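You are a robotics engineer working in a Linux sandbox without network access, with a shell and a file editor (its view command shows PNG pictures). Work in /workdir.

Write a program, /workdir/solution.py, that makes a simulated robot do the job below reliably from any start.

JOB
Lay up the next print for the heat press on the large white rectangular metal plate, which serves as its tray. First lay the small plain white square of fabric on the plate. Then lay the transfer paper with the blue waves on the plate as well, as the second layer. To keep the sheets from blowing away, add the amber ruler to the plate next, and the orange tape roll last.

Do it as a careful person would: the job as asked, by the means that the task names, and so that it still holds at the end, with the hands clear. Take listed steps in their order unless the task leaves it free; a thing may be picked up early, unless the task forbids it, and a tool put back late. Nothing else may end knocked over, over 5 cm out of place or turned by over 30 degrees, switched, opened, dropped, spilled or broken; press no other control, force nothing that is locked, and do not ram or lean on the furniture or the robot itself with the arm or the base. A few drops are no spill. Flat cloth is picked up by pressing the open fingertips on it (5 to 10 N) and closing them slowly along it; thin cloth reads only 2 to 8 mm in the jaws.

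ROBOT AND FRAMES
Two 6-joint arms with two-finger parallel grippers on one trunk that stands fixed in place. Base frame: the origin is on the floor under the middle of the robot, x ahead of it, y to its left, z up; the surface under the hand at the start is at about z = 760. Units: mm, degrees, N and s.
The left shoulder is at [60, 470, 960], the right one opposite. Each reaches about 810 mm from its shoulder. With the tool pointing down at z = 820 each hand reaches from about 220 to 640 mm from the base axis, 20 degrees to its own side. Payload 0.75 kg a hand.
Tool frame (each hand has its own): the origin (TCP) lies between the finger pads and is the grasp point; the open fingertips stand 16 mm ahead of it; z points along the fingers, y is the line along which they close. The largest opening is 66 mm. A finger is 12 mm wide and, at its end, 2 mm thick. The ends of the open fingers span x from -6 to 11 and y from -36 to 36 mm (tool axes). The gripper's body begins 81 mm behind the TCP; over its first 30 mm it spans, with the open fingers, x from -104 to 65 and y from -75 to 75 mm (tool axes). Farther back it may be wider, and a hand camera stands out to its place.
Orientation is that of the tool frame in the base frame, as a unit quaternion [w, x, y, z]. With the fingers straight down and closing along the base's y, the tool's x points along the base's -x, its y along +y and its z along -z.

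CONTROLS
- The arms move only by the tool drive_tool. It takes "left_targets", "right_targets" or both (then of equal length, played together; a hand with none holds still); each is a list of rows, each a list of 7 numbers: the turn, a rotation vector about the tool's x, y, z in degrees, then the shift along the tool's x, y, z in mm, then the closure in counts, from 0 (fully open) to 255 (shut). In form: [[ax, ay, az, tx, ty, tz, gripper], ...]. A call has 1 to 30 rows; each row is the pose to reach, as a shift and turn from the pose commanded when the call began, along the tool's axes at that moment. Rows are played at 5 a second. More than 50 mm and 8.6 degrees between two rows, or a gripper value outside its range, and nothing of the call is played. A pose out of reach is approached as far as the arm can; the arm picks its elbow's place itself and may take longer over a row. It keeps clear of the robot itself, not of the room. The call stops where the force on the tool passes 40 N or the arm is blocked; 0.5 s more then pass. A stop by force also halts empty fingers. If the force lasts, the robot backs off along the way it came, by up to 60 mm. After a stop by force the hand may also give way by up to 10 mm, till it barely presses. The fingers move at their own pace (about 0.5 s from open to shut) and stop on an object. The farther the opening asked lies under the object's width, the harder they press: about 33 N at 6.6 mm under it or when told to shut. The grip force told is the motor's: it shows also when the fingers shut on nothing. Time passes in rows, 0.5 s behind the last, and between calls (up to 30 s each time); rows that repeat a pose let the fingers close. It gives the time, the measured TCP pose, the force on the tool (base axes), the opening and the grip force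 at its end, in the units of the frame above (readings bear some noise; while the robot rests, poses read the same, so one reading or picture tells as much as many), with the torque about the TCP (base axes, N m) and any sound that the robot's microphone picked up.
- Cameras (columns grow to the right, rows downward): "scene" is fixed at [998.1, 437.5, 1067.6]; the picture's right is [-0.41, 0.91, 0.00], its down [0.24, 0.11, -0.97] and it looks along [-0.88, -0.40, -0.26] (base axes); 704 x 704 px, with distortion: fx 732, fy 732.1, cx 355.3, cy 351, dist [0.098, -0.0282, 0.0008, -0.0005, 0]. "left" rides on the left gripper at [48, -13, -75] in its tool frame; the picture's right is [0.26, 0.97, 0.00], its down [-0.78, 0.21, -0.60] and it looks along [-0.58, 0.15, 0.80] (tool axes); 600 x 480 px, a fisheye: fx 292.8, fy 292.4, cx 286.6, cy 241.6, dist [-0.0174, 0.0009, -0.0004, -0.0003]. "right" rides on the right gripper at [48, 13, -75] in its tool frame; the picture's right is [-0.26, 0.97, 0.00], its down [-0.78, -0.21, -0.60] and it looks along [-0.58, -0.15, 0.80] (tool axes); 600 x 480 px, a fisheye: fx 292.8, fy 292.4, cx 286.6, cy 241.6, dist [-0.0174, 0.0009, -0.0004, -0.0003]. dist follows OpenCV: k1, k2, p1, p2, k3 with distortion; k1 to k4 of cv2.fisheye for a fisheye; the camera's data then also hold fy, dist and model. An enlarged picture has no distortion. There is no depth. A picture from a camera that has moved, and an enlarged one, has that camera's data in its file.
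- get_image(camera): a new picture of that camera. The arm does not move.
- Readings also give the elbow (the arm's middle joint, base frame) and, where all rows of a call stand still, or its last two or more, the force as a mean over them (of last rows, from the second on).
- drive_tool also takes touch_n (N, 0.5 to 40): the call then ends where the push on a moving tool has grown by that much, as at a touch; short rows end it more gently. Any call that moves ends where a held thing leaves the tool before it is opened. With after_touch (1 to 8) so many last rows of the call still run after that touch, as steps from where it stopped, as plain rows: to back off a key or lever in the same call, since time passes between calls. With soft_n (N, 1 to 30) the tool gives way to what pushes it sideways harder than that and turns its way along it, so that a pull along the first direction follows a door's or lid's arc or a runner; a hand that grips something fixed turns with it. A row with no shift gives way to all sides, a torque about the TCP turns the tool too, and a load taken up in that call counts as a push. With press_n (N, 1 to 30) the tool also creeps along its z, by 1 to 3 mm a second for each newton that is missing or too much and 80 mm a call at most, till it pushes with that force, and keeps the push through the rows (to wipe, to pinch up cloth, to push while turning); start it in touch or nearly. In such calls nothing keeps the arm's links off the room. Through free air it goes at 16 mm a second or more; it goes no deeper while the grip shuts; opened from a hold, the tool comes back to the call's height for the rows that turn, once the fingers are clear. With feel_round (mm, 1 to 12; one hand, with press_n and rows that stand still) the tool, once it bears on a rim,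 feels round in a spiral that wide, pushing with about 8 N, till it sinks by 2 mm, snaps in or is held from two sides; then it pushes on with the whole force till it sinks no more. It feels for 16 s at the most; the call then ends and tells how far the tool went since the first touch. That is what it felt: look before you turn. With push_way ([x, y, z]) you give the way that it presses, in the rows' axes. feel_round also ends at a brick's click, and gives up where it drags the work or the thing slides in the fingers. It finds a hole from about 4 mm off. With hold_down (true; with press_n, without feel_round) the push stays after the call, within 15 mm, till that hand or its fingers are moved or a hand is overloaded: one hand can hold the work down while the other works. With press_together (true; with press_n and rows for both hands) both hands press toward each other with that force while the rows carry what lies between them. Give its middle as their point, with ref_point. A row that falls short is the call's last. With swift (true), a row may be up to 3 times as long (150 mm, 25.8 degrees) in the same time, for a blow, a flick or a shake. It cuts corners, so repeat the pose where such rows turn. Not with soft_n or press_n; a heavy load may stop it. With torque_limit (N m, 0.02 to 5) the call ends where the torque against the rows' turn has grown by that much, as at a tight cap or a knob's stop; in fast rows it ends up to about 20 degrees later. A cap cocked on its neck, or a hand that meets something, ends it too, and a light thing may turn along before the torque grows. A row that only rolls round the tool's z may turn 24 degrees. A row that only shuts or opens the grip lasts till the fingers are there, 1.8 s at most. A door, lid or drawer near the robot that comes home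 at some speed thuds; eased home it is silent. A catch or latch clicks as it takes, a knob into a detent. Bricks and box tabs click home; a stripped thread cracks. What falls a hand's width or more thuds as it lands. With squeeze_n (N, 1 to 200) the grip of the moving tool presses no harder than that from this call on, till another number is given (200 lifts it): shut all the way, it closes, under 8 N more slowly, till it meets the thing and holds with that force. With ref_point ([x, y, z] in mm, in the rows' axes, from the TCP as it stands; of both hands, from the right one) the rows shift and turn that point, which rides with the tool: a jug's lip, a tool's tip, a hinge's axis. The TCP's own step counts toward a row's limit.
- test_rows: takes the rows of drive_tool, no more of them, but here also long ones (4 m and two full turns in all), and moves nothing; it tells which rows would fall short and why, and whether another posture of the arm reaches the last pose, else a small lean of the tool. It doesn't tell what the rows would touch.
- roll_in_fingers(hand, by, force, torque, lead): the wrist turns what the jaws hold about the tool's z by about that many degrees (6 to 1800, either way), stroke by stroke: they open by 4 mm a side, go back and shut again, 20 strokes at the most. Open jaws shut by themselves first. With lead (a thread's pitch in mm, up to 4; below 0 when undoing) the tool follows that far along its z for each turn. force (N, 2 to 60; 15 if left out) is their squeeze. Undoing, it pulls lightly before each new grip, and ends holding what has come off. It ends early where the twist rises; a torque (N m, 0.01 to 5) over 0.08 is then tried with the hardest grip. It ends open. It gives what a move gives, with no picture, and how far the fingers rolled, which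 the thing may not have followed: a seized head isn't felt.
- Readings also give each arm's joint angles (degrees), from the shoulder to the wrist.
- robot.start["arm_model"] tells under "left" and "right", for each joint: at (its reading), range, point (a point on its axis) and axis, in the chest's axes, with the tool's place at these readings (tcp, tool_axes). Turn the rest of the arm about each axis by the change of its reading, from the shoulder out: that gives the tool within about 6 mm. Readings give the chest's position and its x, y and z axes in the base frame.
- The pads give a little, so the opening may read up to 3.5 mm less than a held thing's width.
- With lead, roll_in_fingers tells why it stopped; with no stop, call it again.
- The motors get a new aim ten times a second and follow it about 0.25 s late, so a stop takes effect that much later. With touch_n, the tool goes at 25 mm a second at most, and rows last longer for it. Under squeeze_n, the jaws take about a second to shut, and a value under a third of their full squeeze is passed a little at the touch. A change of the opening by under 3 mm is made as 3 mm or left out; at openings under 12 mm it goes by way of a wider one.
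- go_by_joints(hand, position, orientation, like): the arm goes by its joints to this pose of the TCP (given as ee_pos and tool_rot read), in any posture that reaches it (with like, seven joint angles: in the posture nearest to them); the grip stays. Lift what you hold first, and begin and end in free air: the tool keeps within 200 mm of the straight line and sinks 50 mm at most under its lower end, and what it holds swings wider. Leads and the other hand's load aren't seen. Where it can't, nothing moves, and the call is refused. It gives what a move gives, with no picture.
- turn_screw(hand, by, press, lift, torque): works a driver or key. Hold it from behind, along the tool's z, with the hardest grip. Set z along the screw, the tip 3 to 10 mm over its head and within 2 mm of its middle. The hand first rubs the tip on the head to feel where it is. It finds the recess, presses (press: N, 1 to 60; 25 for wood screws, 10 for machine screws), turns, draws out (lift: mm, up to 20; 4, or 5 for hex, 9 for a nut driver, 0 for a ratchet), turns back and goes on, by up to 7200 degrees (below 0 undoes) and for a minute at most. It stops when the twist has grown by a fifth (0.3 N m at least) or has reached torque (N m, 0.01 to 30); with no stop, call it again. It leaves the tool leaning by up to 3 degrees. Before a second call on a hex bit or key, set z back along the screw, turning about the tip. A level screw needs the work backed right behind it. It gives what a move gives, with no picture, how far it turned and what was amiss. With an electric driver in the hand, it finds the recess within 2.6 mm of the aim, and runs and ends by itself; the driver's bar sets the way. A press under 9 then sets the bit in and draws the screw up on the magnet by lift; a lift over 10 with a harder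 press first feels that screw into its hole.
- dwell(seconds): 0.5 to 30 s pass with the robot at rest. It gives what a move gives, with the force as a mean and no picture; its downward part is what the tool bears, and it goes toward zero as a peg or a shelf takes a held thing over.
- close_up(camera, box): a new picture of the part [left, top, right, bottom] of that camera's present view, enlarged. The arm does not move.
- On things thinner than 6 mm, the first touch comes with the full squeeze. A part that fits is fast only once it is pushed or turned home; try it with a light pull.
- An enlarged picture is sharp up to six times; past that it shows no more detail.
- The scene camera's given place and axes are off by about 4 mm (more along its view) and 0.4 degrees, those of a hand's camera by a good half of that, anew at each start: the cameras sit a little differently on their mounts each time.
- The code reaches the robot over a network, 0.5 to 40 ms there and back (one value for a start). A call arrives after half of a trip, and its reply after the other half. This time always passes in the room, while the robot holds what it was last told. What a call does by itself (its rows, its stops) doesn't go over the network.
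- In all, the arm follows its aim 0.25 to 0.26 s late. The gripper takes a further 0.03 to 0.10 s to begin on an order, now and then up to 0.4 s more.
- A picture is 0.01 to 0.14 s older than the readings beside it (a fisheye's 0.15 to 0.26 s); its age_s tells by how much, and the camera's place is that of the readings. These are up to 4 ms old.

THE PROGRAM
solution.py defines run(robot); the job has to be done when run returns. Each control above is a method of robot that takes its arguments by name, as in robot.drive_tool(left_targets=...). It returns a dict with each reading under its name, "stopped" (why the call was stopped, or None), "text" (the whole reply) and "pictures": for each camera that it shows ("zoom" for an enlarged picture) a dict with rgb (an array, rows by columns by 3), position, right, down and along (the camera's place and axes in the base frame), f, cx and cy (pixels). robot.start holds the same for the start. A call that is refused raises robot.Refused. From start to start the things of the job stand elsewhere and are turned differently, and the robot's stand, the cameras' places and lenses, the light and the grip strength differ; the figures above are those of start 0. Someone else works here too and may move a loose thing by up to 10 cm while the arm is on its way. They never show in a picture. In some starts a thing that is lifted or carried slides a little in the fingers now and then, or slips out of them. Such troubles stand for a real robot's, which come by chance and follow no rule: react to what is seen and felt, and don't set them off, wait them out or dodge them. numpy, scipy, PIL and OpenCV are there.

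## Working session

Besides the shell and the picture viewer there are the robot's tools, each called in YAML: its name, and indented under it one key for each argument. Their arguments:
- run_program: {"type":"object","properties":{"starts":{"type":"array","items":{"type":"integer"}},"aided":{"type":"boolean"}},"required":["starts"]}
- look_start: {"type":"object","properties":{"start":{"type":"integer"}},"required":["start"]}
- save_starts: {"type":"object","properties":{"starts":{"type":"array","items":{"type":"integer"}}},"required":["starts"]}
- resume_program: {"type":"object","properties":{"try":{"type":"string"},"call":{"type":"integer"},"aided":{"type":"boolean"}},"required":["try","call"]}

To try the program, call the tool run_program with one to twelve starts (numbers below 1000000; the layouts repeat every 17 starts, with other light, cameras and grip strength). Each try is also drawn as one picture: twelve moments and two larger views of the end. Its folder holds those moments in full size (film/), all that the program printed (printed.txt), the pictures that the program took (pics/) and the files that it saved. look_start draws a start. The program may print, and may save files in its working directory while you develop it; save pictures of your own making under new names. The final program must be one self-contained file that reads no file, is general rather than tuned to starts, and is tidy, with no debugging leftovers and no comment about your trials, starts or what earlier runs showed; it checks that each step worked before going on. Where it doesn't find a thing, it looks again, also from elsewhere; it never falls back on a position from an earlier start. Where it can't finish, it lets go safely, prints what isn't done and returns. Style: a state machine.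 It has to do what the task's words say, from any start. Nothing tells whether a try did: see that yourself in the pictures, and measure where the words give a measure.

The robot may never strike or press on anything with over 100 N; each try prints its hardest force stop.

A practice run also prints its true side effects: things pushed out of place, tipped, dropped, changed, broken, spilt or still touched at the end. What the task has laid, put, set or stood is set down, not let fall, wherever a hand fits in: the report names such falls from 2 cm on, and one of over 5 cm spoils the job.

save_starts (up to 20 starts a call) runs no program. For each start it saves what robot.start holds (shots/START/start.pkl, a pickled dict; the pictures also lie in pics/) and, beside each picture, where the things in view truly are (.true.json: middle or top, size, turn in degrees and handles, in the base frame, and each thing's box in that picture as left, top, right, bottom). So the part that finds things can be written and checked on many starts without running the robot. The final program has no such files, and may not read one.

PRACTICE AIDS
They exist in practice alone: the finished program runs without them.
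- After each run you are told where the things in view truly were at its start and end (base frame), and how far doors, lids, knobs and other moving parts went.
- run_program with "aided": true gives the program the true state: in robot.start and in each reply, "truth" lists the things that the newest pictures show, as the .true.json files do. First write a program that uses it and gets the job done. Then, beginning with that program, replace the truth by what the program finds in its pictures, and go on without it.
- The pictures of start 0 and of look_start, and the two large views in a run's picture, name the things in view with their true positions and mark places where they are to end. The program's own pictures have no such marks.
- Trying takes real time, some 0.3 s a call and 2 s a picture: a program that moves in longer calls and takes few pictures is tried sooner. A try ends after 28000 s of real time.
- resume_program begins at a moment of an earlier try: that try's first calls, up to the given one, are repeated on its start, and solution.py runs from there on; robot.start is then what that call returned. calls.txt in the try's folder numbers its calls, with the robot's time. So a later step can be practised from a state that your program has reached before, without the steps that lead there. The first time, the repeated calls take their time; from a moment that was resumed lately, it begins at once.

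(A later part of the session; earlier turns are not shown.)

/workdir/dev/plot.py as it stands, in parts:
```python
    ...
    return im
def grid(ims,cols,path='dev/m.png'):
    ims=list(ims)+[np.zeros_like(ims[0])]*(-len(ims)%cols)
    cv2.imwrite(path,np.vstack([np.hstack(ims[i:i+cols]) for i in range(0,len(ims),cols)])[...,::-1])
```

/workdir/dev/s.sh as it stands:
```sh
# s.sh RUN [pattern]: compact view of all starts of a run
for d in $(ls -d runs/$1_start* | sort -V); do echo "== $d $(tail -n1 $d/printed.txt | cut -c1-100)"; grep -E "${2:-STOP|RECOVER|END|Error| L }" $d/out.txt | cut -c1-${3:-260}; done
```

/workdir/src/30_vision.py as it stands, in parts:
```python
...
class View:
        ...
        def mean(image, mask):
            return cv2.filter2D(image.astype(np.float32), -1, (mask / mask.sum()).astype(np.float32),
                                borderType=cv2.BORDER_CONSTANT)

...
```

run_program:
  starts: [1,2,4,12,14,0]
  aided: true

```text
start 1: the program ran to its end; ended at 297 s after 165 calls; force stops 0; side effects: none; picture: runs/014_start1/film.png
truly, at the start (base frame, mm): blank fabric patch middle [490.0, -40.0, 761.0], its own corners [[447.0, 2.0, 761.0], [453.0, -88.0, 761.0], [533.0, -82.0, 761.0], [527.0, 8.0, 761.0]], 100% lying open; blank photo plate middle [401.0, 129.0, 761.0], turned 114.0 degrees; wave transfer middle [370.0, -40.0, 760.0], its own corners [[325.0, 14.0, 760.0], [316.0, -86.0, 760.0], [415.0, -94.0, 760.0], [424.0, 5.0, 760.0]], 100% lying open; amber ruler middle [435.0, 509.0, 761.0], turned -166.0 degrees; heat tape roll middle [356.0, 376.0, 766.0], turned -86.0 degrees; lint roller middle [573.0, 322.0, 786.0], turned -86.0 degrees; sticky roll middle [576.0, 268.0, 786.0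], turned to 0.0 degrees (shut 0.0, open 360.0); flower transfer middle [620.0, 520.0, 760.0], its own corners [[565.0, 564.0, 760.0], [576.0, 465.0, 760.0], [675.0, 475.0, 760.0], [665.0, 575.0, 760.0]], 100% lying open
truly, at the end (base frame, mm): blank fabric patch middle [398.0, 128.0, 762.0], its own corners [[344.0, 154.0, 763.0], [379.0, 72.0, 762.0], [452.0, 103.0, 762.0], [416.0, 185.0, 762.0]], 100% lying open; blank photo plate middle [401.0, 129.0, 761.0], turned 114.0 degrees; wave transfer middle [395.0, 120.0, 771.0], its own corners [[395.0, 67.0, 792.0], [451.0, 116.0, 792.0], [404.0, 185.0, 769.0], [329.0, 119.0, 765.0]], 82% lying open; amber ruler middle [419.0, 368.0, 771.0], turned -161.0 degrees; heat tape roll middle [356.0, 376.0, 766.0], turned -86.0 degrees; lint roller middle [573.0, 322.0, 786.0], turned -86.0 degrees; flower transfer middle [620.0, 520.0, 760.0], its own corners [[565.0, 564.0, 760.0], [576.0, 465.0, 760.0], [675.0, 475.0, 760.0], [665.0, 575.0, 760.0]], 100% lying open; sticky roll middle [576.0, 268.0, 786.0], turned to 0.0 degrees (shut 0.0, open 360.0)
truly, parts that move: sticky roll turns from 0 (shut) to 360 (open) degrees: 0 at the start, 0 to 0 on the way, 0 at the end
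Not on the plate: ruler, tape roll

start 2: the program ran to its end; ended at 146 s after 76 calls; force stops 0; side effects: none; picture: runs/014_start2/film.png
truly, at the start (base frame, mm): blank fabric patch middle [490.0, -90.0, 761.0], its own corners [[447.0, -48.0, 761.0], [453.0, -138.0, 761.0], [533.0, -132.0, 761.0], [527.0, -42.0, 761.0]], 100% lying open; blank photo plate middle [512.0, 50.0, 761.0], turned -90.0 degrees; wave transfer middle [370.0, -90.0, 760.0], its own corners [[325.0, -36.0, 760.0], [316.0, -136.0, 760.0], [415.0, -144.0, 760.0], [424.0, -45.0, 760.0]], 100% lying open; amber ruler middle [582.0, 220.0, 761.0], turned -90.0 degrees; heat tape roll middle [489.0, 180.0, 766.0], turned 37.0 degrees; lint roller middle [685.0, 110.0, 786.0], turned -86.0 degrees; flower transfer middle [620.0, 470.0, 760.0], its own corners [[565.0, 514.0, 760.0], [576.0, 415.0, 760.0], [675.0, 425.0, 760.0], [665.0, 525.0, 760.0]], 100% lying open; sticky roll middle [688.0, 56.0, 786.0], turned to 0.0 degrees (shut 0.0, open 360.0)
truly, at the end (base frame, mm): blank fabric patch middle [502.0, 52.0, 763.0], its own corners [[458.0, 11.0, 764.0], [521.0, 53.0, 762.0], [549.0, 89.0, 762.0], [459.0, 90.0, 762.0]], 97% lying open; blank photo plate middle [512.0, 50.0, 761.0], turned -90.0 degrees; wave transfer middle [512.0, 55.0, 772.0], its own corners [[477.0, 103.0, 784.0], [464.0, 7.0, 783.0], [563.0, 9.0, 779.0], [552.0, 106.0, 782.0]], 92% lying open; amber ruler middle [639.0, 208.0, 761.0], turned -90.0 degrees; heat tape roll middle [489.0, 180.0, 766.0], turned 37.0 degrees; flower transfer middle [620.0, 470.0, 760.0], its own corners [[565.0, 514.0, 760.0], [576.0, 415.0, 760.0], [675.0, 425.0, 760.0], [665.0, 525.0,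 760.0]], 100% lying open
truly, parts that move: sticky roll turns from 0 (shut) to 360 (open) degrees: 0 at the start, 0 to 0 on the way, 0 at the end
Not on the plate: ruler, tape roll

start 4: the program ran to its end; ended at 235 s after 118 calls; force stops 0; side effects: none; picture: runs/014_start4/film.png
truly, at the start (base frame, mm): blank fabric patch middle [440.0, -140.0, 761.0], its own corners [[397.0, -98.0, 761.0], [403.0, -188.0, 761.0], [483.0, -182.0, 761.0], [477.0, -92.0, 761.0]], 100% lying open; blank photo plate middle [339.0, 19.0, 761.0], turned 122.0 degrees; wave transfer middle [320.0, -140.0, 760.0], its own corners [[275.0, -86.0, 760.0], [266.0, -185.0, 760.0], [365.0, -194.0, 760.0], [374.0, -95.0, 760.0]], 100% lying open; amber ruler middle [416.0, 234.0, 761.0], turned -151.0 degrees; heat tape roll middle [255.0, 268.0, 766.0], turned 37.0 degrees; lint roller middle [523.0, 106.0, 786.0], turned -86.0 degrees; sticky roll middle [526.0, 52.0, 786.0], turned to 0.0 degrees (shut 0.0, open 360.0); flower transfer middle [570.0, 420.0, 760.0], its own corners [[515.0, 464.0, 760.0], [526.0, 365.0, 760.0], [625.0, 376.0, 760.0], [614.0, 475.0, 760.0]], 100% lying open
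truly, at the end (base frame, mm): blank fabric patch middle [336.0, 42.0, 762.0], its own corners [[280.0, 63.0, 762.0], [323.0, -16.0, 762.0], [393.0, 22.0, 762.0], [350.0, 101.0, 762.0]], 100% lying open; blank photo plate middle [339.0, 19.0, 761.0], turned 121.0 degrees; wave transfer middle [339.0, 20.0, 764.0], its own corners [[361.0, 87.0, 763.0], [272.0, 42.0, 763.0], [319.0, -46.0, 761.0], [402.0, -4.0, 761.0]], 100% lying open; amber ruler middle [312.0, 69.0, 764.0], turned -150.0 degrees; heat tape roll middle [346.0, 8.0, 771.0], turned 18.0 degrees; flower transfer middle [570.0, 420.0, 760.0], its own corners [[515.0, 464.0, 760.0], [526.0, 365.0, 760.0], [625.0, 376.0, 760.0], [614.0, 475.0, 760.0]], 100% lying open; lint roller middle [523.0, 106.0, 786.0], turned -86.0 degrees
truly, parts that move: sticky roll turns from 0 (shut) to 360 (open) degrees: 0 at the start, 0 to 0 on the way, 0 at the end
The print is laid up.

start 12: the program ran to its end; ended at 290 s after 145 calls; force stops 1, the hardest at 40 N; side effects: none; picture: runs/014_start12/film.png
truly, at the start (base frame, mm): blank fabric patch middle [490.0, -90.0, 761.0], its own corners [[447.0, -48.0, 761.0], [453.0, -138.0, 761.0], [533.0, -132.0, 761.0], [527.0, -42.0, 761.0]], 100% lying open; blank photo plate middle [467.0, 55.0, 761.0], turned -77.0 degrees; wave transfer middle [370.0, -90.0, 760.0], its own corners [[325.0, -36.0, 760.0], [316.0, -135.0, 760.0], [415.0, -144.0, 760.0], [424.0, -45.0, 760.0]], 100% lying open; amber ruler middle [618.0, 220.0, 761.0], turned -90.0 degrees; heat tape roll middle [476.0, 234.0, 766.0], turned -7.0 degrees; lint roller middle [721.0, 110.0, 786.0], turned -86.0 degrees; sticky roll middle [724.0, 56.0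, 786.0], turned to 0.0 degrees (shut 0.0, open 360.0); flower transfer middle [620.0, 470.0, 760.0], its own corners [[565.0, 514.0, 760.0], [576.0, 415.0, 760.0], [675.0, 426.0, 760.0], [664.0, 525.0, 760.0]], 100% lying open
truly, at the end (base frame, mm): blank photo plate middle [467.0, 55.0, 761.0], turned -77.0 degrees; wave transfer middle [460.0, 53.0, 765.0], its own corners [[489.0, 116.0, 762.0], [396.0, 80.0, 767.0], [434.0, -10.0, 767.0], [520.0, 22.0, 761.0]], 100% lying open; amber ruler middle [436.0, 162.0, 763.0], turned -40.0 degrees; heat tape roll middle [472.0, 39.0, 772.0], turned -79.0 degrees; flower transfer middle [620.0, 470.0, 760.0], its own corners [[565.0, 514.0, 760.0], [576.0, 415.0, 760.0], [675.0, 426.0, 760.0], [664.0, 525.0, 760.0]], 100% lying open
truly, parts that move: sticky roll turns from 0 (shut) to 360 (open) degrees: 0 at the start, 0 to 0 on the way, 0 at the end
The print is laid up.

start 14: the program ran to its end; ended at 238 s after 121 calls; force stops 0; side effects: none; picture: runs/014_start14/film.png
truly, at the start (base frame, mm): blank fabric patch middle [440.0, -140.0, 761.0], its own corners [[397.0, -98.0, 761.0], [403.0, -188.0, 761.0], [483.0, -182.0, 761.0], [477.0, -92.0, 761.0]], 100% lying open; blank photo plate middle [474.0, 0.0, 761.0], turned -90.0 degrees; wave transfer middle [320.0, -140.0, 760.0], its own corners [[275.0, -86.0, 760.0], [266.0, -185.0, 760.0], [365.0, -194.0, 760.0], [374.0, -95.0, 760.0]], 100% lying open; amber ruler middle [544.0, 170.0, 761.0], turned -90.0 degrees; heat tape roll middle [440.0, 186.0, 766.0], turned -70.0 degrees; lint roller middle [647.0, 60.0, 786.0], turned -86.0 degrees; flower transfer middle [570.0, 420.0, 760.0], its own corners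 [[515.0, 464.0, 760.0], [526.0, 365.0, 760.0], [625.0, 376.0, 760.0], [614.0, 475.0, 760.0]], 100% lying open; sticky roll middle [650.0, 6.0, 786.0], turned to 0.0 degrees (shut 0.0, open 360.0)
truly, at the end (base frame, mm): blank fabric patch middle [466.0, 12.0, 762.0], its own corners [[430.0, 60.0, 762.0], [424.0, -30.0, 762.0], [503.0, -35.0, 762.0], [509.0, 54.0, 762.0]], 100% lying open; blank photo plate middle [474.0, 0.0, 761.0], turned -90.0 degrees; wave transfer middle [469.0, 10.0, 765.0], its own corners [[518.0, 59.0, 762.0], [418.0, 58.0, 763.0], [423.0, -41.0, 765.0], [515.0, -40.0, 765.0]], 100% lying open; amber ruler middle [473.0, 54.0, 765.0], turned 2.0 degrees; heat tape roll middle [479.0, -13.0, 773.0], turned -84.0 degrees; flower transfer middle [570.0, 420.0, 760.0], its own corners [[515.0, 464.0, 760.0], [526.0, 365.0, 760.0], [625.0, 376.0, 760.0], [614.0, 475.0, 760.0]], 100% lying open
truly, parts that move: sticky roll turns from 0 (shut) to 360 (open) degrees: 0 at the start, 0 to 0 on the way, 0 at the end
The print is laid up.

start 0: the program ran to its end; ended at 259 s after 131 calls; force stops 0; side effects: flower transfer was pushed out of place; picture: runs/014_start0/film.png
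truly, at the start (base frame, mm): blank fabric patch middle [440.0, -140.0, 761.0], its own corners [[397.0, -98.0, 761.0], [403.0, -188.0, 761.0], [483.0, -182.0, 761.0], [477.0, -92.0, 761.0]], 100% lying open; blank photo plate middle [339.0, 118.0, 761.0], turned 104.0 degrees; wave transfer middle [320.0, -140.0, 760.0], its own corners [[275.0, -86.0, 760.0], [266.0, -186.0, 760.0], [365.0, -194.0, 760.0], [374.0, -95.0, 760.0]], 100% lying open; amber ruler middle [454.0, 289.0, 761.0], turned 92.0 degrees; heat tape roll middle [335.0, 309.0, 766.0], turned -4.0 degrees; flower transfer middle [570.0, 420.0, 760.0], its own corners [[515.0, 464.0, 760.0], [526.0, 365.0, 760.0], [625.0, 375.0, 760.0], [615.0, 475.0, 760.0]], 100% lying open; lint roller middle [523.0, 204.0, 786.0], turned -86.0 degrees; sticky roll middle [526.0, 150.0, 786.0], turned to 0.0 degrees (shut 0.0, open 360.0)
truly, at the end (base frame, mm): blank fabric patch middle [342.0, 137.0, 762.0], its own corners [[298.0, 177.0, 762.0], [307.0, 88.0, 762.0], [386.0, 97.0, 762.0], [377.0, 185.0, 762.0]], 100% lying open; blank photo plate middle [339.0, 118.0, 761.0], turned 104.0 degrees; wave transfer middle [320.0, -140.0, 760.0], its own corners [[275.0, -86.0, 760.0], [266.0, -186.0, 760.0], [365.0, -194.0, 760.0], [374.0, -95.0, 760.0]], 100% lying open; amber ruler middle [326.0, 169.0, 765.0], turned -163.0 degrees; heat tape roll middle [346.0, 102.0, 773.0], turned -27.0 degrees; lint roller middle [523.0, 204.0, 786.0], turned -86.0 degrees; flower transfer middle [340.0, 128.0, 764.0], its own corners [[275.0, 155.0, 762.0], [318.0, 65.0, 761.0], [402.0, 98.0, 761.0], [368.0, 192.0, 762.0]], 100% lying open; sticky roll middle [526.0, 150.0, 786.0], turned to 0.0 degrees (shut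 0.0, open 360.0)
truly, parts that move: sticky roll turns from 0 (shut) to 360 (open) degrees: 0 at the start, 0 to 0 on the way, 0 at the end
The print is laid up.
```

```bash
cd /workdir && sh dev/s.sh 014 "STOP|RECOVER|END|Error| L | T |APPROACH [a-z]" 235 | sed -e 's/stopped in row//' -e 's/; the commanded pose.*//' -e 's/FIND -> APPROACH//' -e 's/tilt/t/g'
```

```text
== runs/014_start0 The print is laid up.
  3  fabric square right grip [-0.0, -18.0] y360 o28 lean 15/40 berth [0.0, 0.0, 90.0] tw 59/49 st 484/564 cost 7.3
 36       T fab -1 -2 y-8 open 1.00 top 6 cz [2, 4, 2, 2]
 36  wave transfer left grip [-0.0, -42.0] y360 o44 lean 0/0 berth [0.0, 0.0, 0.0] tw 16/67 st 522/480 cost 790.2
 69       T fab -3 -15 y-12 open 1.00 top 5 cz [2, 4, 2, 2] | wav 81 246 y-19 open 1.00 top 0 cz [0, 0, 0, 0]
 69  ruler left grip [0.0, 0.0] y180 o48 lean 10/10 berth [0.0, 48.0, 180.0] tw -68/68 st 417/389 cost 0.9
 93       T fab -3 -15 y-12 open 1.00 top 5 cz [2, 4, 2, 2] | wav 81 246 y-19 open 1.00 top 0 cz [0, 0, 0, 0] | rul 3 -47 y1 z [3, 6] t 1
 93  tape roll left grip [21.0, 36.0] y-30 o32 lean 0/0 berth [0.0, -16.0, 320.0] tw -4/-8 st 317/467 cost 0.0
104    STOP  7 (left hand): the held thing left the tool
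104 GRASP -> RECOVER 
106 RECOVER -> FIND 
107  tape roll left grip [-21.0, -36.0] y330 o32 lean 0/0 berth [0.0, -17.0, 320.0] tw 7/2 st 317/463 cost 0.0
130       T fab -7 -17 y-8 open 1.00 top 3 cz [2, 2, 2, 2] | wav 81 246 y-19 open 1.00 top 0 cz [0, 0, 0, 0] | rul 0 -53 y3 z [2, 7] t 3 | tap -3 17 y-41 z [4, 21] t 2
131 END pla at 339 118 y194 on fab -7 -17 y-8 open 1.00 top 3 cz [2, 2, 2, 2] | wav 81 246 y-19 open 1.00 top 0 cz [0, 0, 0, 0] | rul 0 -53 y3 z [2, 7] t 3 | tap -3 17 y-41 z [4, 21] t 2
== runs/014_start1 Not on the plate: ruler, tape roll
  3  fabric square left grip [0.0, 18.0] y180 o28 lean 35/20 berth [0.0, 0.0, 90.0] tw -42/-22 st 566/413 cost 9.0
 18 GRASP -> RECOVER 
 20 RECOVER -> FIND 
 21  fabric square left grip [0.0, 18.0] y180 o28 lean 35/20 berth [0.0, 0.0, 90.0] tw -22/-23 st 554/413 cost 7.1
 50       T fab 3 -1 y-0 open 1.00 top 6 cz [3, 2, 2, 2]
 50  wave transfer left grip [0.0, 42.0] y180 o44 lean 10/5 berth [0.0, 0.0, 180.0] tw -35/71 st 546/517 cost 0.9
 78       T fab 3 -1 y-1 open 1.00 top 6 cz [3, 2, 2, 2] | wav 9 4 y17 open 0.82 top 34 cz [32, 32, 9, 5]
 79  ruler left grip [0.0, 0.0] y0 o48 lean 0/0 berth [0.0, 48.0, 0.0] tw 7/66 st 386/446 cost 0.1
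 92    STOP  13 (left hand): the held thing left the tool
 92 CARRY -> RECOVER 
 94 RECOVER -> FIND 
 97  ruler left grip [0.0, 0.0] y0 o48 lean 0/0 berth [0.0, 48.0, 0.0] tw 37/66 st 385/446 cost 0.1
103       L rul at 419 368 y-161 onplate -114 -211 y-5 z [0, 22] t 8
107  ruler left grip [20.0, 0.0] y0 o48 lean 0/0 berth [0.0, 48.0, 0.0] tw 32/63 st 399/454 cost 0.8
113       L rul at 419 368 y-161 onplate -114 -211 y-5 z [0, 22] t 8
117  ruler left grip [20.0, 0.0] y0 o48 lean 0/0 berth [0.0, 48.0, 0.0] tw 32/63 st 399/455 cost 0.8
123       L rul at 419 368 y-161 onplate -114 -211 y-5 z [0, 22] t 8
127  ruler left grip [20.0, 0.0] y0 o48 lean 0/0 berth [0.0, 48.0, 0.0] tw 33/63 st 399/455 cost 0.8
133       L rul at 419 368 y-161 onplate -114 -211 y-5 z [0, 22] t 8
137  ruler left grip [20.0, 0.0] y0 o48 lean 0/0 berth [0.0, 48.0, 0.0] tw 33/63 st 399/455 cost 0.8
143       L rul at 419 368 y-161 onplate -114 -211 y-5 z [0, 22] t 8
147  ruler left grip [20.0, 0.0] y0 o48 lean 0/0 berth [0.0, 48.0, 0.0] tw 32/63 st 399/455 cost 0.8
153       L rul at 419 368 y-161 onplate -114 -211 y-5 z [0, 22] t 8
157  ruler left grip [20.0, 0.0] y0 o48 lean 0/0 berth [0.0, 48.0, 0.0] tw 33/63 st 399/455 cost 0.8
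163       L rul at 419 368 y-161 onplate -114 -211 y-5 z [0, 22] t 8
165 END pla at 401 129 y204 on fab 3 -1 y-1 open 1.00 top 6 cz [3, 2, 2, 2] | wav 9 4 y17 open 0.82 top 34 cz [32, 32, 9, 5] | rul -114 -211 y-5 z [0, 22] t 8 | tap -59 -244 y-20 z [0, 12] t 0
== runs/014_start2 Not on the plate: ruler, tape roll
 10  fabric square left grip [0.0, 18.0] y180 o28 lean 40/35 berth [0.0, 0.0, 180.0] tw -40/52 st 588/551 cost 18.0
 37       T fab -12 8 y22 open 0.92 top 10 cz [4, 2, 3, 2]
 37  wave transfer left grip [42.0, 0.0] y-90 o44 lean 25/25 berth [0.0, 0.0, 90.0] tw 60/46 st 558/533 cost 11.9
 65       T fab -15 11 y15 open 0.97 top 9 cz [4, 2, 2, 2] | wav 2 6 y-1 open 0.92 top 24 cz [24, 23, 19, 22]
 65  ruler left grip [40.0, 0.0] y180 o48 lean 30/30 berth [0.0, -48.0, 180.0] tw -78/56 st 539/563 cost 9.8
 71       L rul at 639 208 y-90 onplate 127 158 y0 z [0, 3] t 0
 76 END pla at 512 50 y0 onpla fab -15 11 y15 open 0.97 top 9 cz [4, 2, 2, 2] | wav 2 6 y-1 open 0.92 top 24 cz [24, 23, 19, 22] | rul 127 158 y0 z [0, 3] t 0 | tap -23 130 y37 z [0, 12] t 0
== runs/014_start4 The print is laid up.
  3  fabric square right grip [23.0, 0.0] y-90 o28 lean 5/10 berth [0.0, 0.0, 90.0] tw -40/-32 st 505/543 cost 0.6
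 35       T fab -8 -13 y0 open 1.00 top 8 cz [2, 2, 2, 2]
 35  wave transfer right grip [42.0, 0.0] y90 o44 lean 0/5 berth [0.0, 0.0, 270.0] tw 38/-26 st 448/532 cost 0.3
 64       T fab -9 -14 y0 open 1.00 top 7 cz [2, 2, 2, 2] | wav 2 4 y-0 open 0.97 top 22 cz [6, 3, 22, 16]
 64  ruler left grip [0.0, 0.0] y0 o48 lean 0/0 berth [0.0, 48.0, 0.0] tw 62/89 st 424/480 cost 0.6
 89       T fab -9 -15 y-0 open 1.00 top 3 cz [2, 2, 2, 2] | wav 1 4 y-1 open 0.95 top 25 cz [3, 2, 25, 17] | rul 1 -49 y1 z [2, 6] t 1
 89  tape roll left grip [21.0, 36.0] y-30 o32 lean 0/0 berth [0.0, -15.0, 320.0] tw 9/15 st 268/531 cost 0.0
117       T fab -10 -21 y-2 open 1.00 top 2 cz [2, 2, 2, 2] | wav 0 -1 y-4 open 1.00 top 13 cz [3, 3, 1, 1] | rul -3 -57 y-1 z [2, 6] t 1 | tap -0 13 y-13 z [2, 20] t 4
118 END pla at 339 19 y211 onp fab -10 -21 y-2 open 1.00 top 2 cz [2, 2, 2, 2] | wav 0 -1 y-4 open 1.00 top 13 cz [3, 3, 1, 1] | rul -3 -57 y-1 z [2, 6] t 1 | tap -0 13 y-13 z [2, 20] t 4
== runs/014_start12 The print is laid up.
  3  fabric square right grip [0.0, 18.0] y0 o28 lean 15/45 berth [0.0, 0.0, 0.0] tw 56/-49 st 532/573 cost 10.6
 37       T fab 2 9 y14 open 0.99 top 10 cz [2, 5, 2, 2]
 37  wave transfer right grip [-0.0, -42.0] y360 o44 lean 15/40 berth [0.0, 0.0, 0.0] tw 42/-45 st 476/542 cost 5.8
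 69       T fab -4 7 y15 open 1.00 top 12 cz [2, 2, 2, 2] | wav -3 -4 y4 open 0.99 top 22 cz [10, 3, 10, 17]
 69  ruler left grip [20.0, 0.0] y180 o48 lean 25/25 berth [0.0, 48.0, 180.0] tw -76/65 st 584/490 cost 11.8
 74    STOP  6 (left hand): the force on the tool passed its limit at 40 N (the readings are from after the 
 83    STOP  6 (left hand): the held thing left the tool
 83 GRASP -> RECOVER 
 85 RECOVER -> FIND 
 88  ruler left grip [40.0, 0.0] y180 o48 lean 25/25 berth [0.0, 48.0, 180.0] tw -78/67 st 587/484 cost 14.6
 92       L rul at 581 139 y-90 onplate 130 56 y-13 z [0, 3] t 0
 96  ruler left grip [20.0, 0.0] y180 o48 lean 25/25 berth [0.0, 48.0, 180.0] tw -68/65 st 576/492 cost 9.1
119       T fab -5 7 y14 open 1.00 top 10 cz [2, 2, 2, 2] | wav -3 -3 y4 open 1.00 top 20 cz [2, 2, 15, 15] | rul -4 47 y1 z [1, 7] t 4
119  tape roll left grip [-21.0, -36.0] y330 o32 lean 10/10 berth [0.0, -17.0, 280.0] tw 9/-52 st 456/547 cost 0.7
144       T fab -11 7 y17 open 1.00 top 4 cz [2, 4, 2, 2] | wav -8 -1 y8 open 1.00 top 14 cz [2, 7, 7, 1] | rul -6 111 y37 z [0, 6] t 1 | tap 1 -17 y-2 z [2, 22] t 4
145 END pla at 467 55 y13 onpl fab -11 7 y17 open 1.00 top 4 cz [2, 4, 2, 2] | wav -8 -1 y8 open 1.00 top 14 cz [2, 7, 7, 1] | rul -6 111 y37 z [0, 6] t 1 | tap 1 -17 y-2 z [2, 22] t 4
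== runs/014_start14 The print is laid up.
  3  fabric square right grip [-0.0, -18.0] y360 o28 lean 10/35 berth [0.0, 0.0, 90.0] tw 57/51 st 496/553 cost 4.7
 36       T fab 2 7 y-6 open 1.00 top 7 cz [2, 2, 2, 7]
 36  wave transfer right grip [-0.0, -42.0] y360 o44 lean 10/25 berth [0.0, 0.0, 0.0] tw 41/-53 st 417/542 cost 3.1
 66       T fab -7 10 y-6 open 1.00 top 4 cz [2, 2, 3, 3] | wav -4 2 y-1 open 0.96 top 16 cz [5, 4, 13, 6]
 66  ruler left grip [20.0, 0.0] y180 o48 lean 10/10 berth [0.0, 48.0, 180.0] tw -63/49 st 540/551 cost 1.6
 95       T fab -9 10 y-6 open 1.00 top 5 cz [2, 2, 3, 2] | wav -6 4 y-1 open 0.99 top 17 cz [3, 3, 14, 8] | rul -2 47 y1 z [3, 6] t 1
 95  tape roll left grip [-32.0, -27.0] y310 o32 lean 20/20 berth [0.0, -17.0, 340.0] tw -6/-18 st 393/554 cost 2.9
120       T fab -8 12 y-4 open 1.00 top 4 cz [2, 2, 2, 2] | wav -6 9 y1 open 1.00 top 11 cz [2, 3, 5, 5] | rul -1 54 y2 z [0, 9] t 8 | tap 5 -13 y6 z [4, 23] t 3
121 END pla at 474 0 y0 onplat fab -8 12 y-4 open 1.00 top 4 cz [2, 2, 2, 2] | wav -6 9 y1 open 1.00 top 11 cz [2, 3, 5, 5] | rul -1 54 y2 z [0, 9] t 8 | tap 5 -13 y6 z [4, 23] t 3
```

```bash
cd /workdir && grep -E "look" runs/014_start0/out.txt | head -16 | cut -c1-170
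```

```text
  0    look r pla[3, 2] fab[-8, -2] wav[-8, 3] rul[11, -3] | unk ['oth', 'tap'] (345.1 -52.8 h197.2 y-0.5 l-1.8 r-0.52)
  0    look l pla[-2, 1] rul[0, 0] oth[2, -1] | unk ['tap'] (448.5 398.9 h184.7 y-4.1 l-0.8 r0.35)
  0    look s pla[-2, 0] fab[-2, -1] wav[-1, 0] oth[1, 0] tap[0, 0] | unk [] 
  3    look l pla[-2, 0] wav[-3, 0] oth[-1, 1] rul[-1, 0] tap[-2, 0] | unk [] (380.8 114.9 h203.0 y-33.3 l-1.2 r0.88)
  6    look r fab[-3, 0] wav[-2, 0] oth[-1, 1] rul[-1, 1] | unk [] (453.8 -142.2 h91.4 y-266.0 l14.5 r0.30)
  8    look r fab[-3, 0] wav[-3, 0] | unk ['oth'] (454.2 -149.2 h37.3 y-265.8 l14.9 r0.47)
 10    look r fab[-3, 0] wav[-2, 0] | unk ['oth'] (453.9 -141.7 h6.7 y-266.1 l15.0 r0.33)
 20    look r pla[-2, 1] wav[-2, 0] | unk ['oth'] (463.2 -134.8 h80.0 y-266.2 l15.6 r-0.27)
 22    look r pla[-2, 1] wav[249, 557] rul[0, 0] tap[-1, 0] | unk ['oth'] (295.6 107.6 h82.0 y-255.7 l39.2 r-0.62)
 28    look r pla[-2, 1] | unk ['oth'] (356.5 116.2 h4.3 y-256.2 l39.7 r-0.13)
 36    look l pla[-1, 0] wav[249, 559] rul[0, 0] tap[-1, 1] oth[-1, 0] | unk [] (347.1 114.4 h162.3 y-36.2 l-0.8 r0.69)
 38    look l wav[248, 560] oth[-3, 0] | unk [] (570.0 378.2 h79.1 y6.5 l-1.7 r1.30)
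 40    look l wav[248, 560] oth[-3, 0] | unk [] (568.3 380.3 h26.4 y6.0 l-1.6 r1.05)
 45    look l wav[248, 560] oth[-4, 1] | unk [] (570.9 379.3 h7.5 y6.1 l0.0 r0.63)
 52    look l  | unk [] (583.5 378.4 h73.6 y6.3 l2.8 r0.44)
 57    look l tap[-2, 1] | unk [] (342.3 97.7 h74.7 y14.1 l-0.0 r-0.32)
```

```bash
cd /workdir && cat > dev/vp.py <<'E'
# vp.py cols run:start:call[:x0,y0,x1,y1] ... montage of logged pictures
import sys,pickle,cv2,numpy as np
cols=int(sys.argv[1]); ims=[]; L={}
for a in sys.argv[2:]:
    p=a.split(':'); f=f'runs/{p[0]}_start{p[1]}/log.pkl'
    if f not in L: L[f]=pickle.load(open(f,'rb'))[1]
    im=[r for r in L[f] if r[0]=='c'+p[2]][-1][3]['rgb']
    if len(p)>3: x0,y0,x1,y1=map(int,p[3].split(',')); im=im[y0:y1,x0:x1]
    im=cv2.resize(im,(450,360),interpolation=cv2.INTER_CUBIC); cv2.putText(im,':'.join(p[:3]),(4,14),0,.45,(255,255,0)); ims.append(im)
while len(ims)%cols: ims.append(ims[0]*0)
cv2.imwrite('dev/m.png',np.vstack([np.hstack(ims[i:i+cols]) for i in range(0,len(ims),cols)])[...,::-1])
E
grep -E "look|press|fingers|touch" runs/014_start1/out.txt | sed -n '/^ 5[2-9]/,/^ 78/p' | cut -c1-150; grep -E " H " runs/014_start{1,2,4,12,14}/out.txt | grep -E "wav|fab" | cut -c6-190
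```

```text
 52    look l wav[7, -3] | unk ['rul', 'tap'] (336.7 -38.3 h91.8 y-95.4 l9.8 r1.06)
 54    look l wav[7, -3] | unk ['rul', 'tap'] (333.3 -33.8 h36.8 y-95.7 l9.6 r0.43)
 58    look l wav[7, -3] | unk ['rul', 'tap'] (335.2 -36.2 h5.6 y-95.3 l9.6 r0.42)
 60    press [8.0] {} (338.8 -43.0 h-2.1 y-95.4 l11.1 r1.57) w 44.7 ff 2.2 F [-4.4, 9.5, 15.0]
 61    press [8.0] {'rows': 2, 'roll': -0.97} (338.9 -44.7 h-2.2 y-95.3 l11.5 r0.71) w 43.8 ff 0.1 F [-6.5, 11.9, 9.7]
 62    press [8.0, 0.0] {} (343.1 -47.3 h-2.0 y-95.0 l12.3 r1.50) w 3.2 ff 6.4 F [-0.9, 3.8, 12.9]
 62    touch [0.0] {} (343.6 -47.0 h-0.8 y-95.0 l12.3 r1.49) w 3.2 ff 6.4 F [-0.9, 3.8, 12.9]
 65    look l  | unk ['rul', 'tap'] (344.5 -49.1 h74.6 y-94.8 l12.6 r1.30)
 68    look l  | unk ['rul', 'tap'] (417.3 106.6 h74.2 y23.7 l4.7 r-0.54)
 69    look s pla[8, -3] oth[13, -4] tap[9, -2] | unk ['rul'] 
 73    look l tap[9, -1] | unk ['rul'] (422.6 92.2 h4.2 y24.1 l5.1 r-0.05)
 74    fingers [31.4] {} (422.9 91.2 h3.9 y24.0 l5.3 r-0.20) w 31.6 ff 0.1 F [-4.8, 6.6, 4.8]
 78    look l pla[8, -3] oth[12, -3] tap[9, -1] | unk ['rul'] (416.6 118.7 h178.4 y-31.7 l0.5 r-0.40)
014_start1/out.txt: 37       H fab at 479 -54 y-66 onplate 3 199 y0 open 0.34 top 96 cz [95, 83, 39, 43] | held err [19, 9] y-3 grip [0.0, 18.0] 180
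014_start1/out.txt: 39       H fab at 437 150 y-63 onplate -41 -4 y3 open 0.34 top 106 cz [106, 72, 29, 57] | held err [22, 5] y-4 grip [0.0, 18.0] 180
014_start1/out.txt: 43       H fab at 397 130 y-60 onplate 3 -2 y6 open 0.83 top 24 cz [24, 2, 2, 2] | held err [2, 1] y-6 grip [0.0, 18.0] 180
014_start1/out.txt: 65       H wav at 356 -42 y-99 onplate 111 138 y-33 open 0.64 top 130 cz [72, 84, 130, 87] | held err [15, -6] y4 grip [0.0, 35.0] 180
014_start1/out.txt: 68       H wav at 409 114 y38 onplate -1 17 y14 open 0.58 top 125 cz [77, 79, 125, 124] | held err [-14, 28] y-14 grip [0.0, 35.0] 180
014_start1/out.txt: 73       H wav at 416 98 y32 onplate -1 35 y8 open 0.48 top 63 cz [6, 8, 63, 58] | held err [-16, 30] y-8 grip [0.0, 35.0] 180
014_start2/out.txt: 24       H fab at 474 -97 y-87 onplate -38 -147 y3 open 0.30 top 99 cz [83, 82, 39, 42] | held err [19, 4] y1 grip [0.0, 18.0] 180
014_start2/out.txt: 26       H fab at 511 94 y2 onplate -1 44 y2 open 0.27 top 99 cz [81, 60, 24, 42] | held err [6, 20] y-2 grip [0.0, 18.0] 180
014_start2/out.txt: 30       H fab at 505 60 y22 onplate -7 10 y22 open 0.56 top 19 cz [2, 7, 14, 2] | held err [3, -10] y-22 grip [0.0, 18.0] 180
014_start2/out.txt: 53       H wav at 392 -82 y-77 onplate -120 -132 y13 open 0.75 top 104 cz [83, 93, 49, 104] | held err [-20, -11] y-19 grip [35.0, 0.0] -90
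014_start2/out.txt: 55       H wav at 530 47 y-72 onplate 18 -3 y18 open 0.73 top 106 cz [87, 94, 49, 106] | held err [-18, -12] y-18 grip [35.0, 0.0] -90
014_start2/out.txt: 60       H wav at 523 60 y-80 onplate 11 10 y10 open 0.80 top 38 cz [21, 24, 7, 38] | held err [-13, -10] y-10 grip [35.0, 0.0] -90
014_start4/out.txt: 19       H fab at 442 -109 y-87 onplate -20 163 y-29 open 0.26 top 95 cz [82, 28, 26, 76] | held err [3, -27] y1 grip [23.0, 0.0] -90
014_start4/out.txt: 21       H fab at 362 -14 y-46 onplate -3 40 y12 open 0.30 top 95 cz [83, 28, 29, 74] | held err [11, -23] y-12 grip [23.0, 0.0] -90
014_start4/out.txt: 27       H fab at 335 22 y-56 onplate 2 -5 y3 open 0.86 top 20 cz [8, 2, 2, 2] | held err [3, -4] y-2 grip [23.0, 0.0] -90
014_start4/out.txt: 48       H wav at 338 -137 y-99 onplate 81 133 y-40 open 0.84 top 89 cz [44, 73, 76, 84] | held err [-7, 0] y4 grip [35.0, 0.0] 90
014_start4/out.txt: 50       H wav at 337 24 y-149 onplate -1 -6 y-0 open 0.84 top 89 cz [64, 39, 76, 80] | held err [-3, 8] y1 grip [35.0, 0.0] 90
014_start4/out.txt: 58       H wav at 343 11 y-149 onplate 1 9 y0 open 0.87 top 22 cz [11, 20, 11, 11] | held err [-4, 7] y0 grip [35.0, 0.0] 90
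014_start12/out.txt: 22       H fab at 480 -80 y-83 onplate -18 -135 y-6 open 0.28 top 94 cz [75, 79, 36, 35] | held err [21, -1] y-3 grip [0.0, 18.0] 0
014_start12/out.txt: 25       H fab at 491 19 y-165 onplate 15 -41 y2 open 0.32 top 118 cz [115, 65, 24, 64] | held err [-7, -26] y-2 grip [0.0, 18.0] 0
014_start12/out.txt: 29       H fab at 454 70 y-138 onplate -10 17 y29 open 0.76 top 29 cz [28, 7, 2, 2] | held err [7, -15] y-29 grip [0.0, 18.0] 0
014_start12/out.txt: 56       H wav at 396 -84 y-98 onplate -101 -120 y-21 open 0.79 top 86 cz [27, 37, 78, 80] | held err [-14, 0] y2 grip [-0.0, -35.0] 360
014_start12/out.txt: 58       H wav at 476 62 y-165 onplate 10 5 y2 open 0.70 top 102 cz [77, 17, 65, 95] | held err [-8, 7] y-3 grip [-0.0, -35.0] 360
014_start12/out.txt: 63       H wav at 468 45 y-165 onplate -2 -10 y2 open 0.90 top 37 cz [31, 21, 6, 31] | held err [-3, 7] y-3 grip [-0.0, -35.0] 360
014_start14/out.txt: 22       H fab at 467 -130 y-84 onplate -7 -130 y6 open 0.24 top 93 cz [34, 32, 78, 75] | held err [-17, -2] y-1 grip [-0.0, -18.0] 360
014_start14/out.txt: 24       H fab at 416 -2 y-58 onplate -58 -2 y32 open 0.28 top 96 cz [35, 19, 61, 73] | held err [-6, 2] y-32 grip [-0.0, -18.0] 360
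014_start14/out.txt: 28       H fab at 462 -1 y-78 onplate -12 -1 y12 open 0.59 top 22 cz [19, 2, 2, 18] | held err [12, -1] y-12 grip [-0.0, -18.0] 360
014_start14/out.txt: 52       H wav at 346 -138 y-100 onplate -128 -138 y-10 open 0.69 top 89 cz [22, 30, 74, 84] | held err [-15, 0] y5 grip [-0.0, -35.0] 360
014_start14/out.txt: 54       H wav at 476 10 y-176 onplate 2 10 y4 open 0.72 top 101 cz [86, 25, 69, 88] | held err [-1, 6] y-4 grip [-0.0, -35.0] 360
014_start14/out.txt: 60       H wav at 470 -6 y-180 onplate -4 -6 y0 open 0.84 top 31 cz [22, 6, 13, 18] | held err [-1, 4] y0 grip [-0.0, -35.0] 360
```

```bash
cd /workdir && python dev/vp.py 4 014:1:65 014:1:73 014:1:78:150,0,450,240 014:2:53 014:4:48 014:4:58 014:4:64:150,0,450,240 014:2:65:150,0,450,240 014:12:63 014:12:69:150,0,450,240 014:12:119:150,0,450,240 014:12:138
```

```text
Traceback (most recent call last):
  File "/workdir/dev/vp.py", line 7, in <module>
    im=[r for r in L[f] if r[0]=='c'+p[2]][-1][3]['rgb']
       ~~~~~~~~~~~~~~~~~~~~~~~~~~~~~~~~~~~^^^^
IndexError: list index out of range
```

View /workdir/dev/m.png

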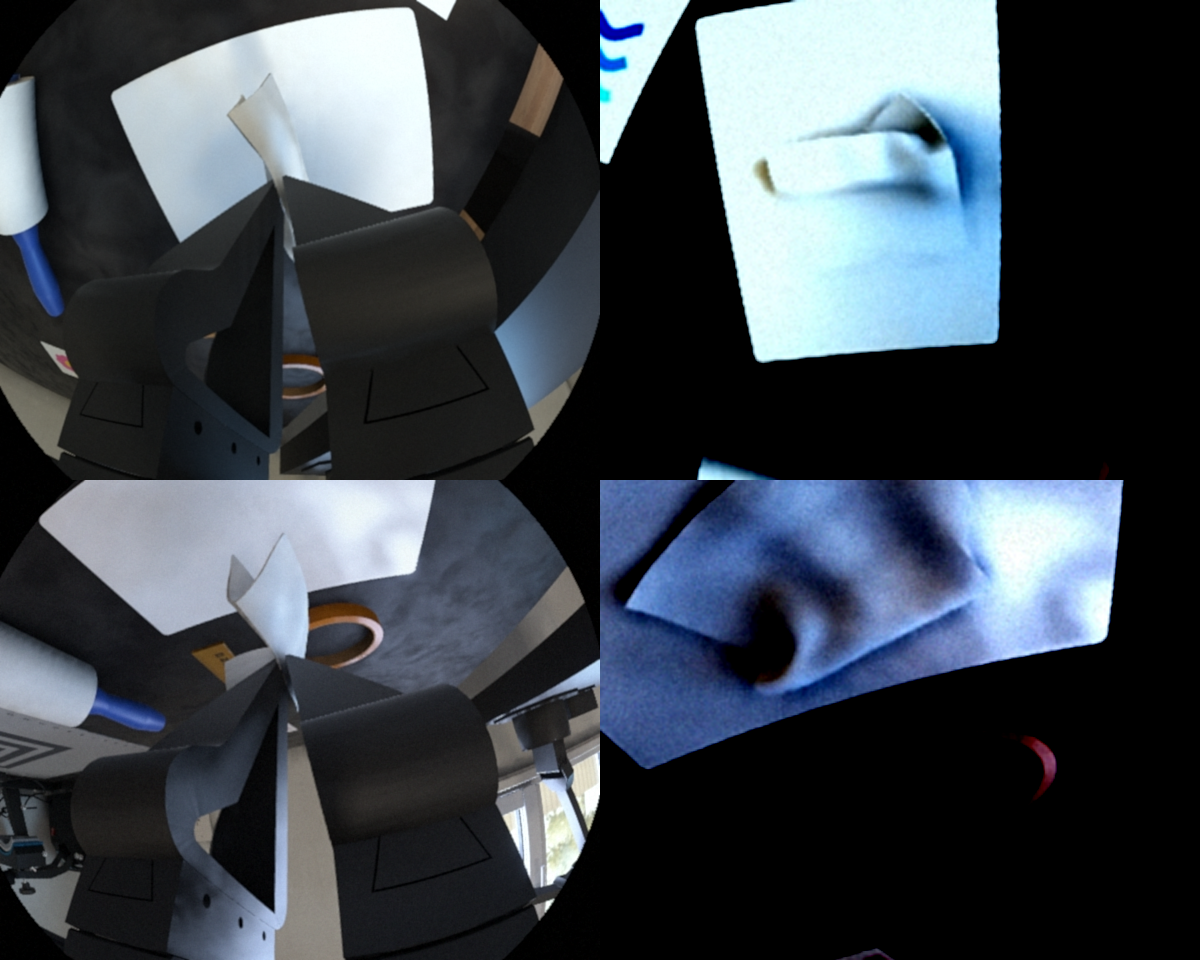

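```bash
cd /workdir && sed -i "s/im=\[r for r in L\[f\] if r\[0\]=='c'+p\[2\]\]\[-1\]/im=[r for r in L[f] if int(r[0][1:])<=int(p[2])][-1]/" dev/vp.py && python dev/vp.py 4 014:1:65 014:1:73 014:1:78:150,0,450,240 014:2:53 014:4:48 014:4:58 014:4:64:150,0,450,240 014:2:65:150,0,450,240 014:12:63 014:12:69:150,0,450,240 014:12:119:150,0,450,240 014:12:139; sed -n '/^119/,$p' runs/014_start12/out.txt | grep -E "look|H |fingers" | cut -c1-170
```

```text
119    look l pla[9, -2] oth[15, -2] rul[10, -2] tap[11, -1] | unk [] (449.7 69.2 h169.8 y-31.3 l11.8 r-0.49)
119 FIND -> APPROACH tape roll left grip [-21.0, -36.0] y330 o32 lean 10/10 berth [0.0, -17.0, 280.0] tw 9/-52 st 456/547 cost 0.7
121    look l pla[9, -2] oth[15, -2] rul[10, -2] tap[11, -1] | unk [] (470.3 194.6 h96.5 y-25.2 l10.0 r-0.57)
123    look l pla[9, -2] oth[15, -2] rul[10, -1] tap[11, -1] | unk [] (464.1 198.4 h40.9 y-25.5 l10.2 r-0.32)
125    look l oth[15, -2] rul[10, -1] tap[11, -1] | unk [] (464.9 197.7 h19.9 y-25.0 l9.8 r0.25)
125 APPROACH -> GRASP 
131    look l pla[9, -3] oth[15, -2] rul[10, 0] | unk [] (473.7 190.4 h28.9 y-25.3 l10.8 r0.18)
131       H tap at 476 231 y-5 onplate 48 169 y-18 z [30, 43] tilt 1 | held err [2, 1] y10 grip [-17.0, -38.0] 330
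133    look l pla[9, -2] rul[10, -1] | unk [] (438.0 44.2 h28.4 y-98.4 l9.8 r-0.62)
133       H tap at 470 43 y-78 onplate 0 -12 y-1 z [25, 42] tilt 2 | held err [-1, 0] y10 grip [-18.0, -36.0] 330
139    look l pla[9, -2] | unk ['rul'] (439.0 40.1 h6.5 y-98.1 l10.2 r-0.02)
139       H tap at 470 39 y-78 onplate -1 -16 y-1 z [4, 20] tilt 2 | held err [0, 0] y10 grip [-18.0, -36.0] 330
140    fingers [22.2] {} (437.8 40.5 h5.3 y-98.0 l10.2 r-0.36) w 22.3 ff 0.1 F [5.0, -5.5, 3.7]
144    look l pla[9, -2] oth[15, -2] tap[11, -3] rul[10, -1] | unk [] (449.4 70.5 h171.6 y-31.5 l11.7 r0.17)
144 FIND -> FINISH 
145 FINISH -> DONE 
```

View /workdir/dev/m.png

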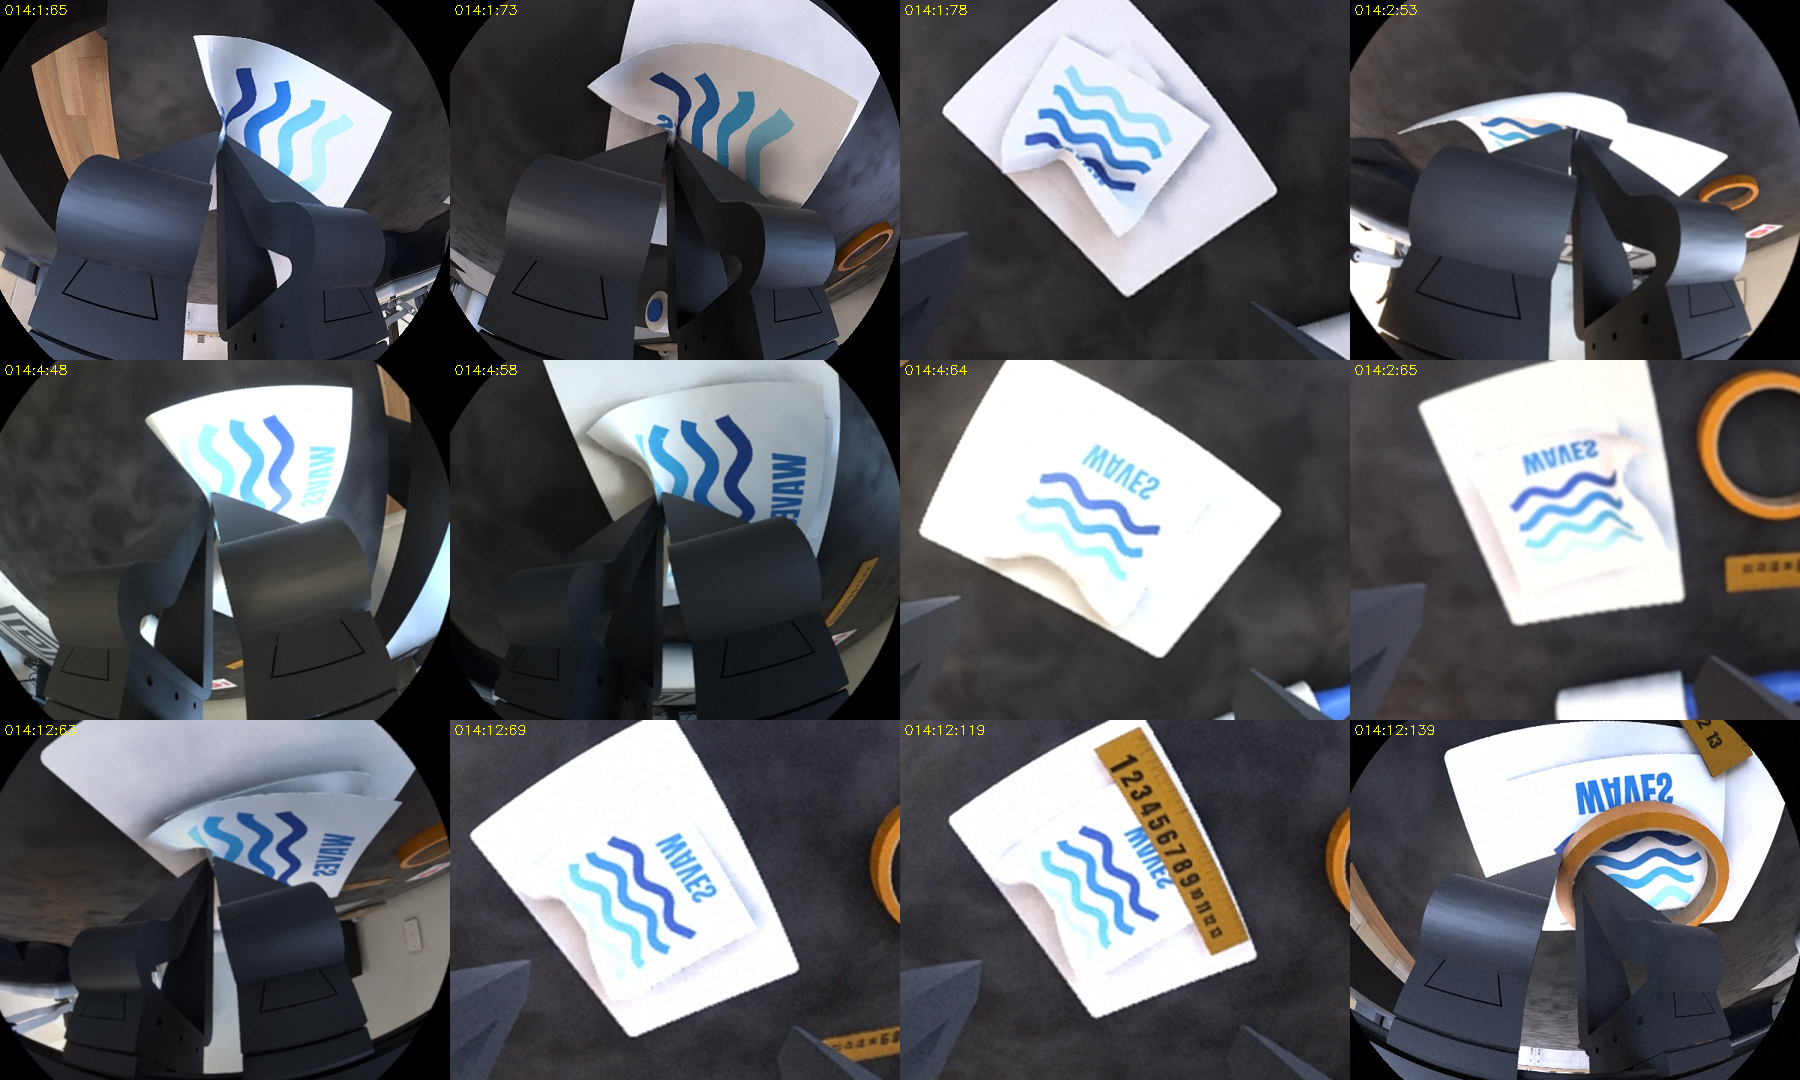

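```bash
cd /workdir && sed -n '/^133 /,/^140/p' runs/014_start12/out.txt | cut -c1-150; sed -n '133,140p' runs/014_start12/calls.txt; cat > solution.py <<'E'
import numpy as np
def run(robot):
    def look(tag,m):
        r=robot.close_up(camera='scene',box=[150,450,400,650]); T={t['name']:t for t in r.get('truth') or []}; s=''
        for n in ('amber ruler','heat tape roll'):
            if n in T: s+=' | %s %s y%s z%s t%s'%(n[:3],np.round(T[n]['centre'][:2]),T[n]['yaw'],[round(z-760) for z in T[n]['foot_top_z']],T[n].get('tilt'))
        for n in ('blank fabric patch','wave transfer'):
            f=T.get(n)
            if f: s+=' | %s %s'%(np.round(np.mean(f['own_corners'],0)[:2],1),[round(c[2]-760) for c in f['own_corners']])
        print(tag,np.round(m['left_ee_pos'],1),s)
    look('start',robot.start)
    for i in range(9):
        look('d%d'%i,robot.drive_tool(left_targets=[[0,0,0,-.17*k,0,k,255] for k in (1,2)]))
E
```

```text
133    look l pla[9, -2] rul[10, -1] | unk [] (438.0 44.2 h28.4 y-98.4 l9.8 r-0.62)
133       H tap at 470 43 y-78 onplate 0 -12 y-1 z [25, 42] tilt 2 | held err [-1, 0] y10 grip [-18.0, -36.0] 330
133 CARRY -> LAY 
136    move l (439.7 42.4 h16.0 y621.9 l10.0 r0.00) err 0.1 0.6 h-1.1 y-0.2 r-0.20 w8.2
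138    move l (439.5 40.8 h7.0 y621.9 l10.0 r0.00) err -0.5 -0.7 h-0.1 y-0.1 r-0.06 w8.2
139    look l pla[9, -2] | unk ['rul'] (439.0 40.1 h6.5 y-98.1 l10.2 r-0.02)
139       H tap at 470 39 y-78 onplate -1 -16 y-1 z [4, 20] tilt 2 | held err [0, 0] y10 grip [-18.0, -36.0] 330
140    fingers [22.2] {} (437.8 40.5 h5.3 y-98.0 l10.2 r-0.36) w 22.3 ff 0.1 F [5.0, -5.5, 3.7]
133 266.6 s get_image
134 268.4 s drive_tool
135 269.8 s drive_tool
136 271.1 s drive_tool
137 272.8 s drive_tool
138 274.2 s drive_tool
139 274.2 s get_image
140 276.2 s drive_tool
```

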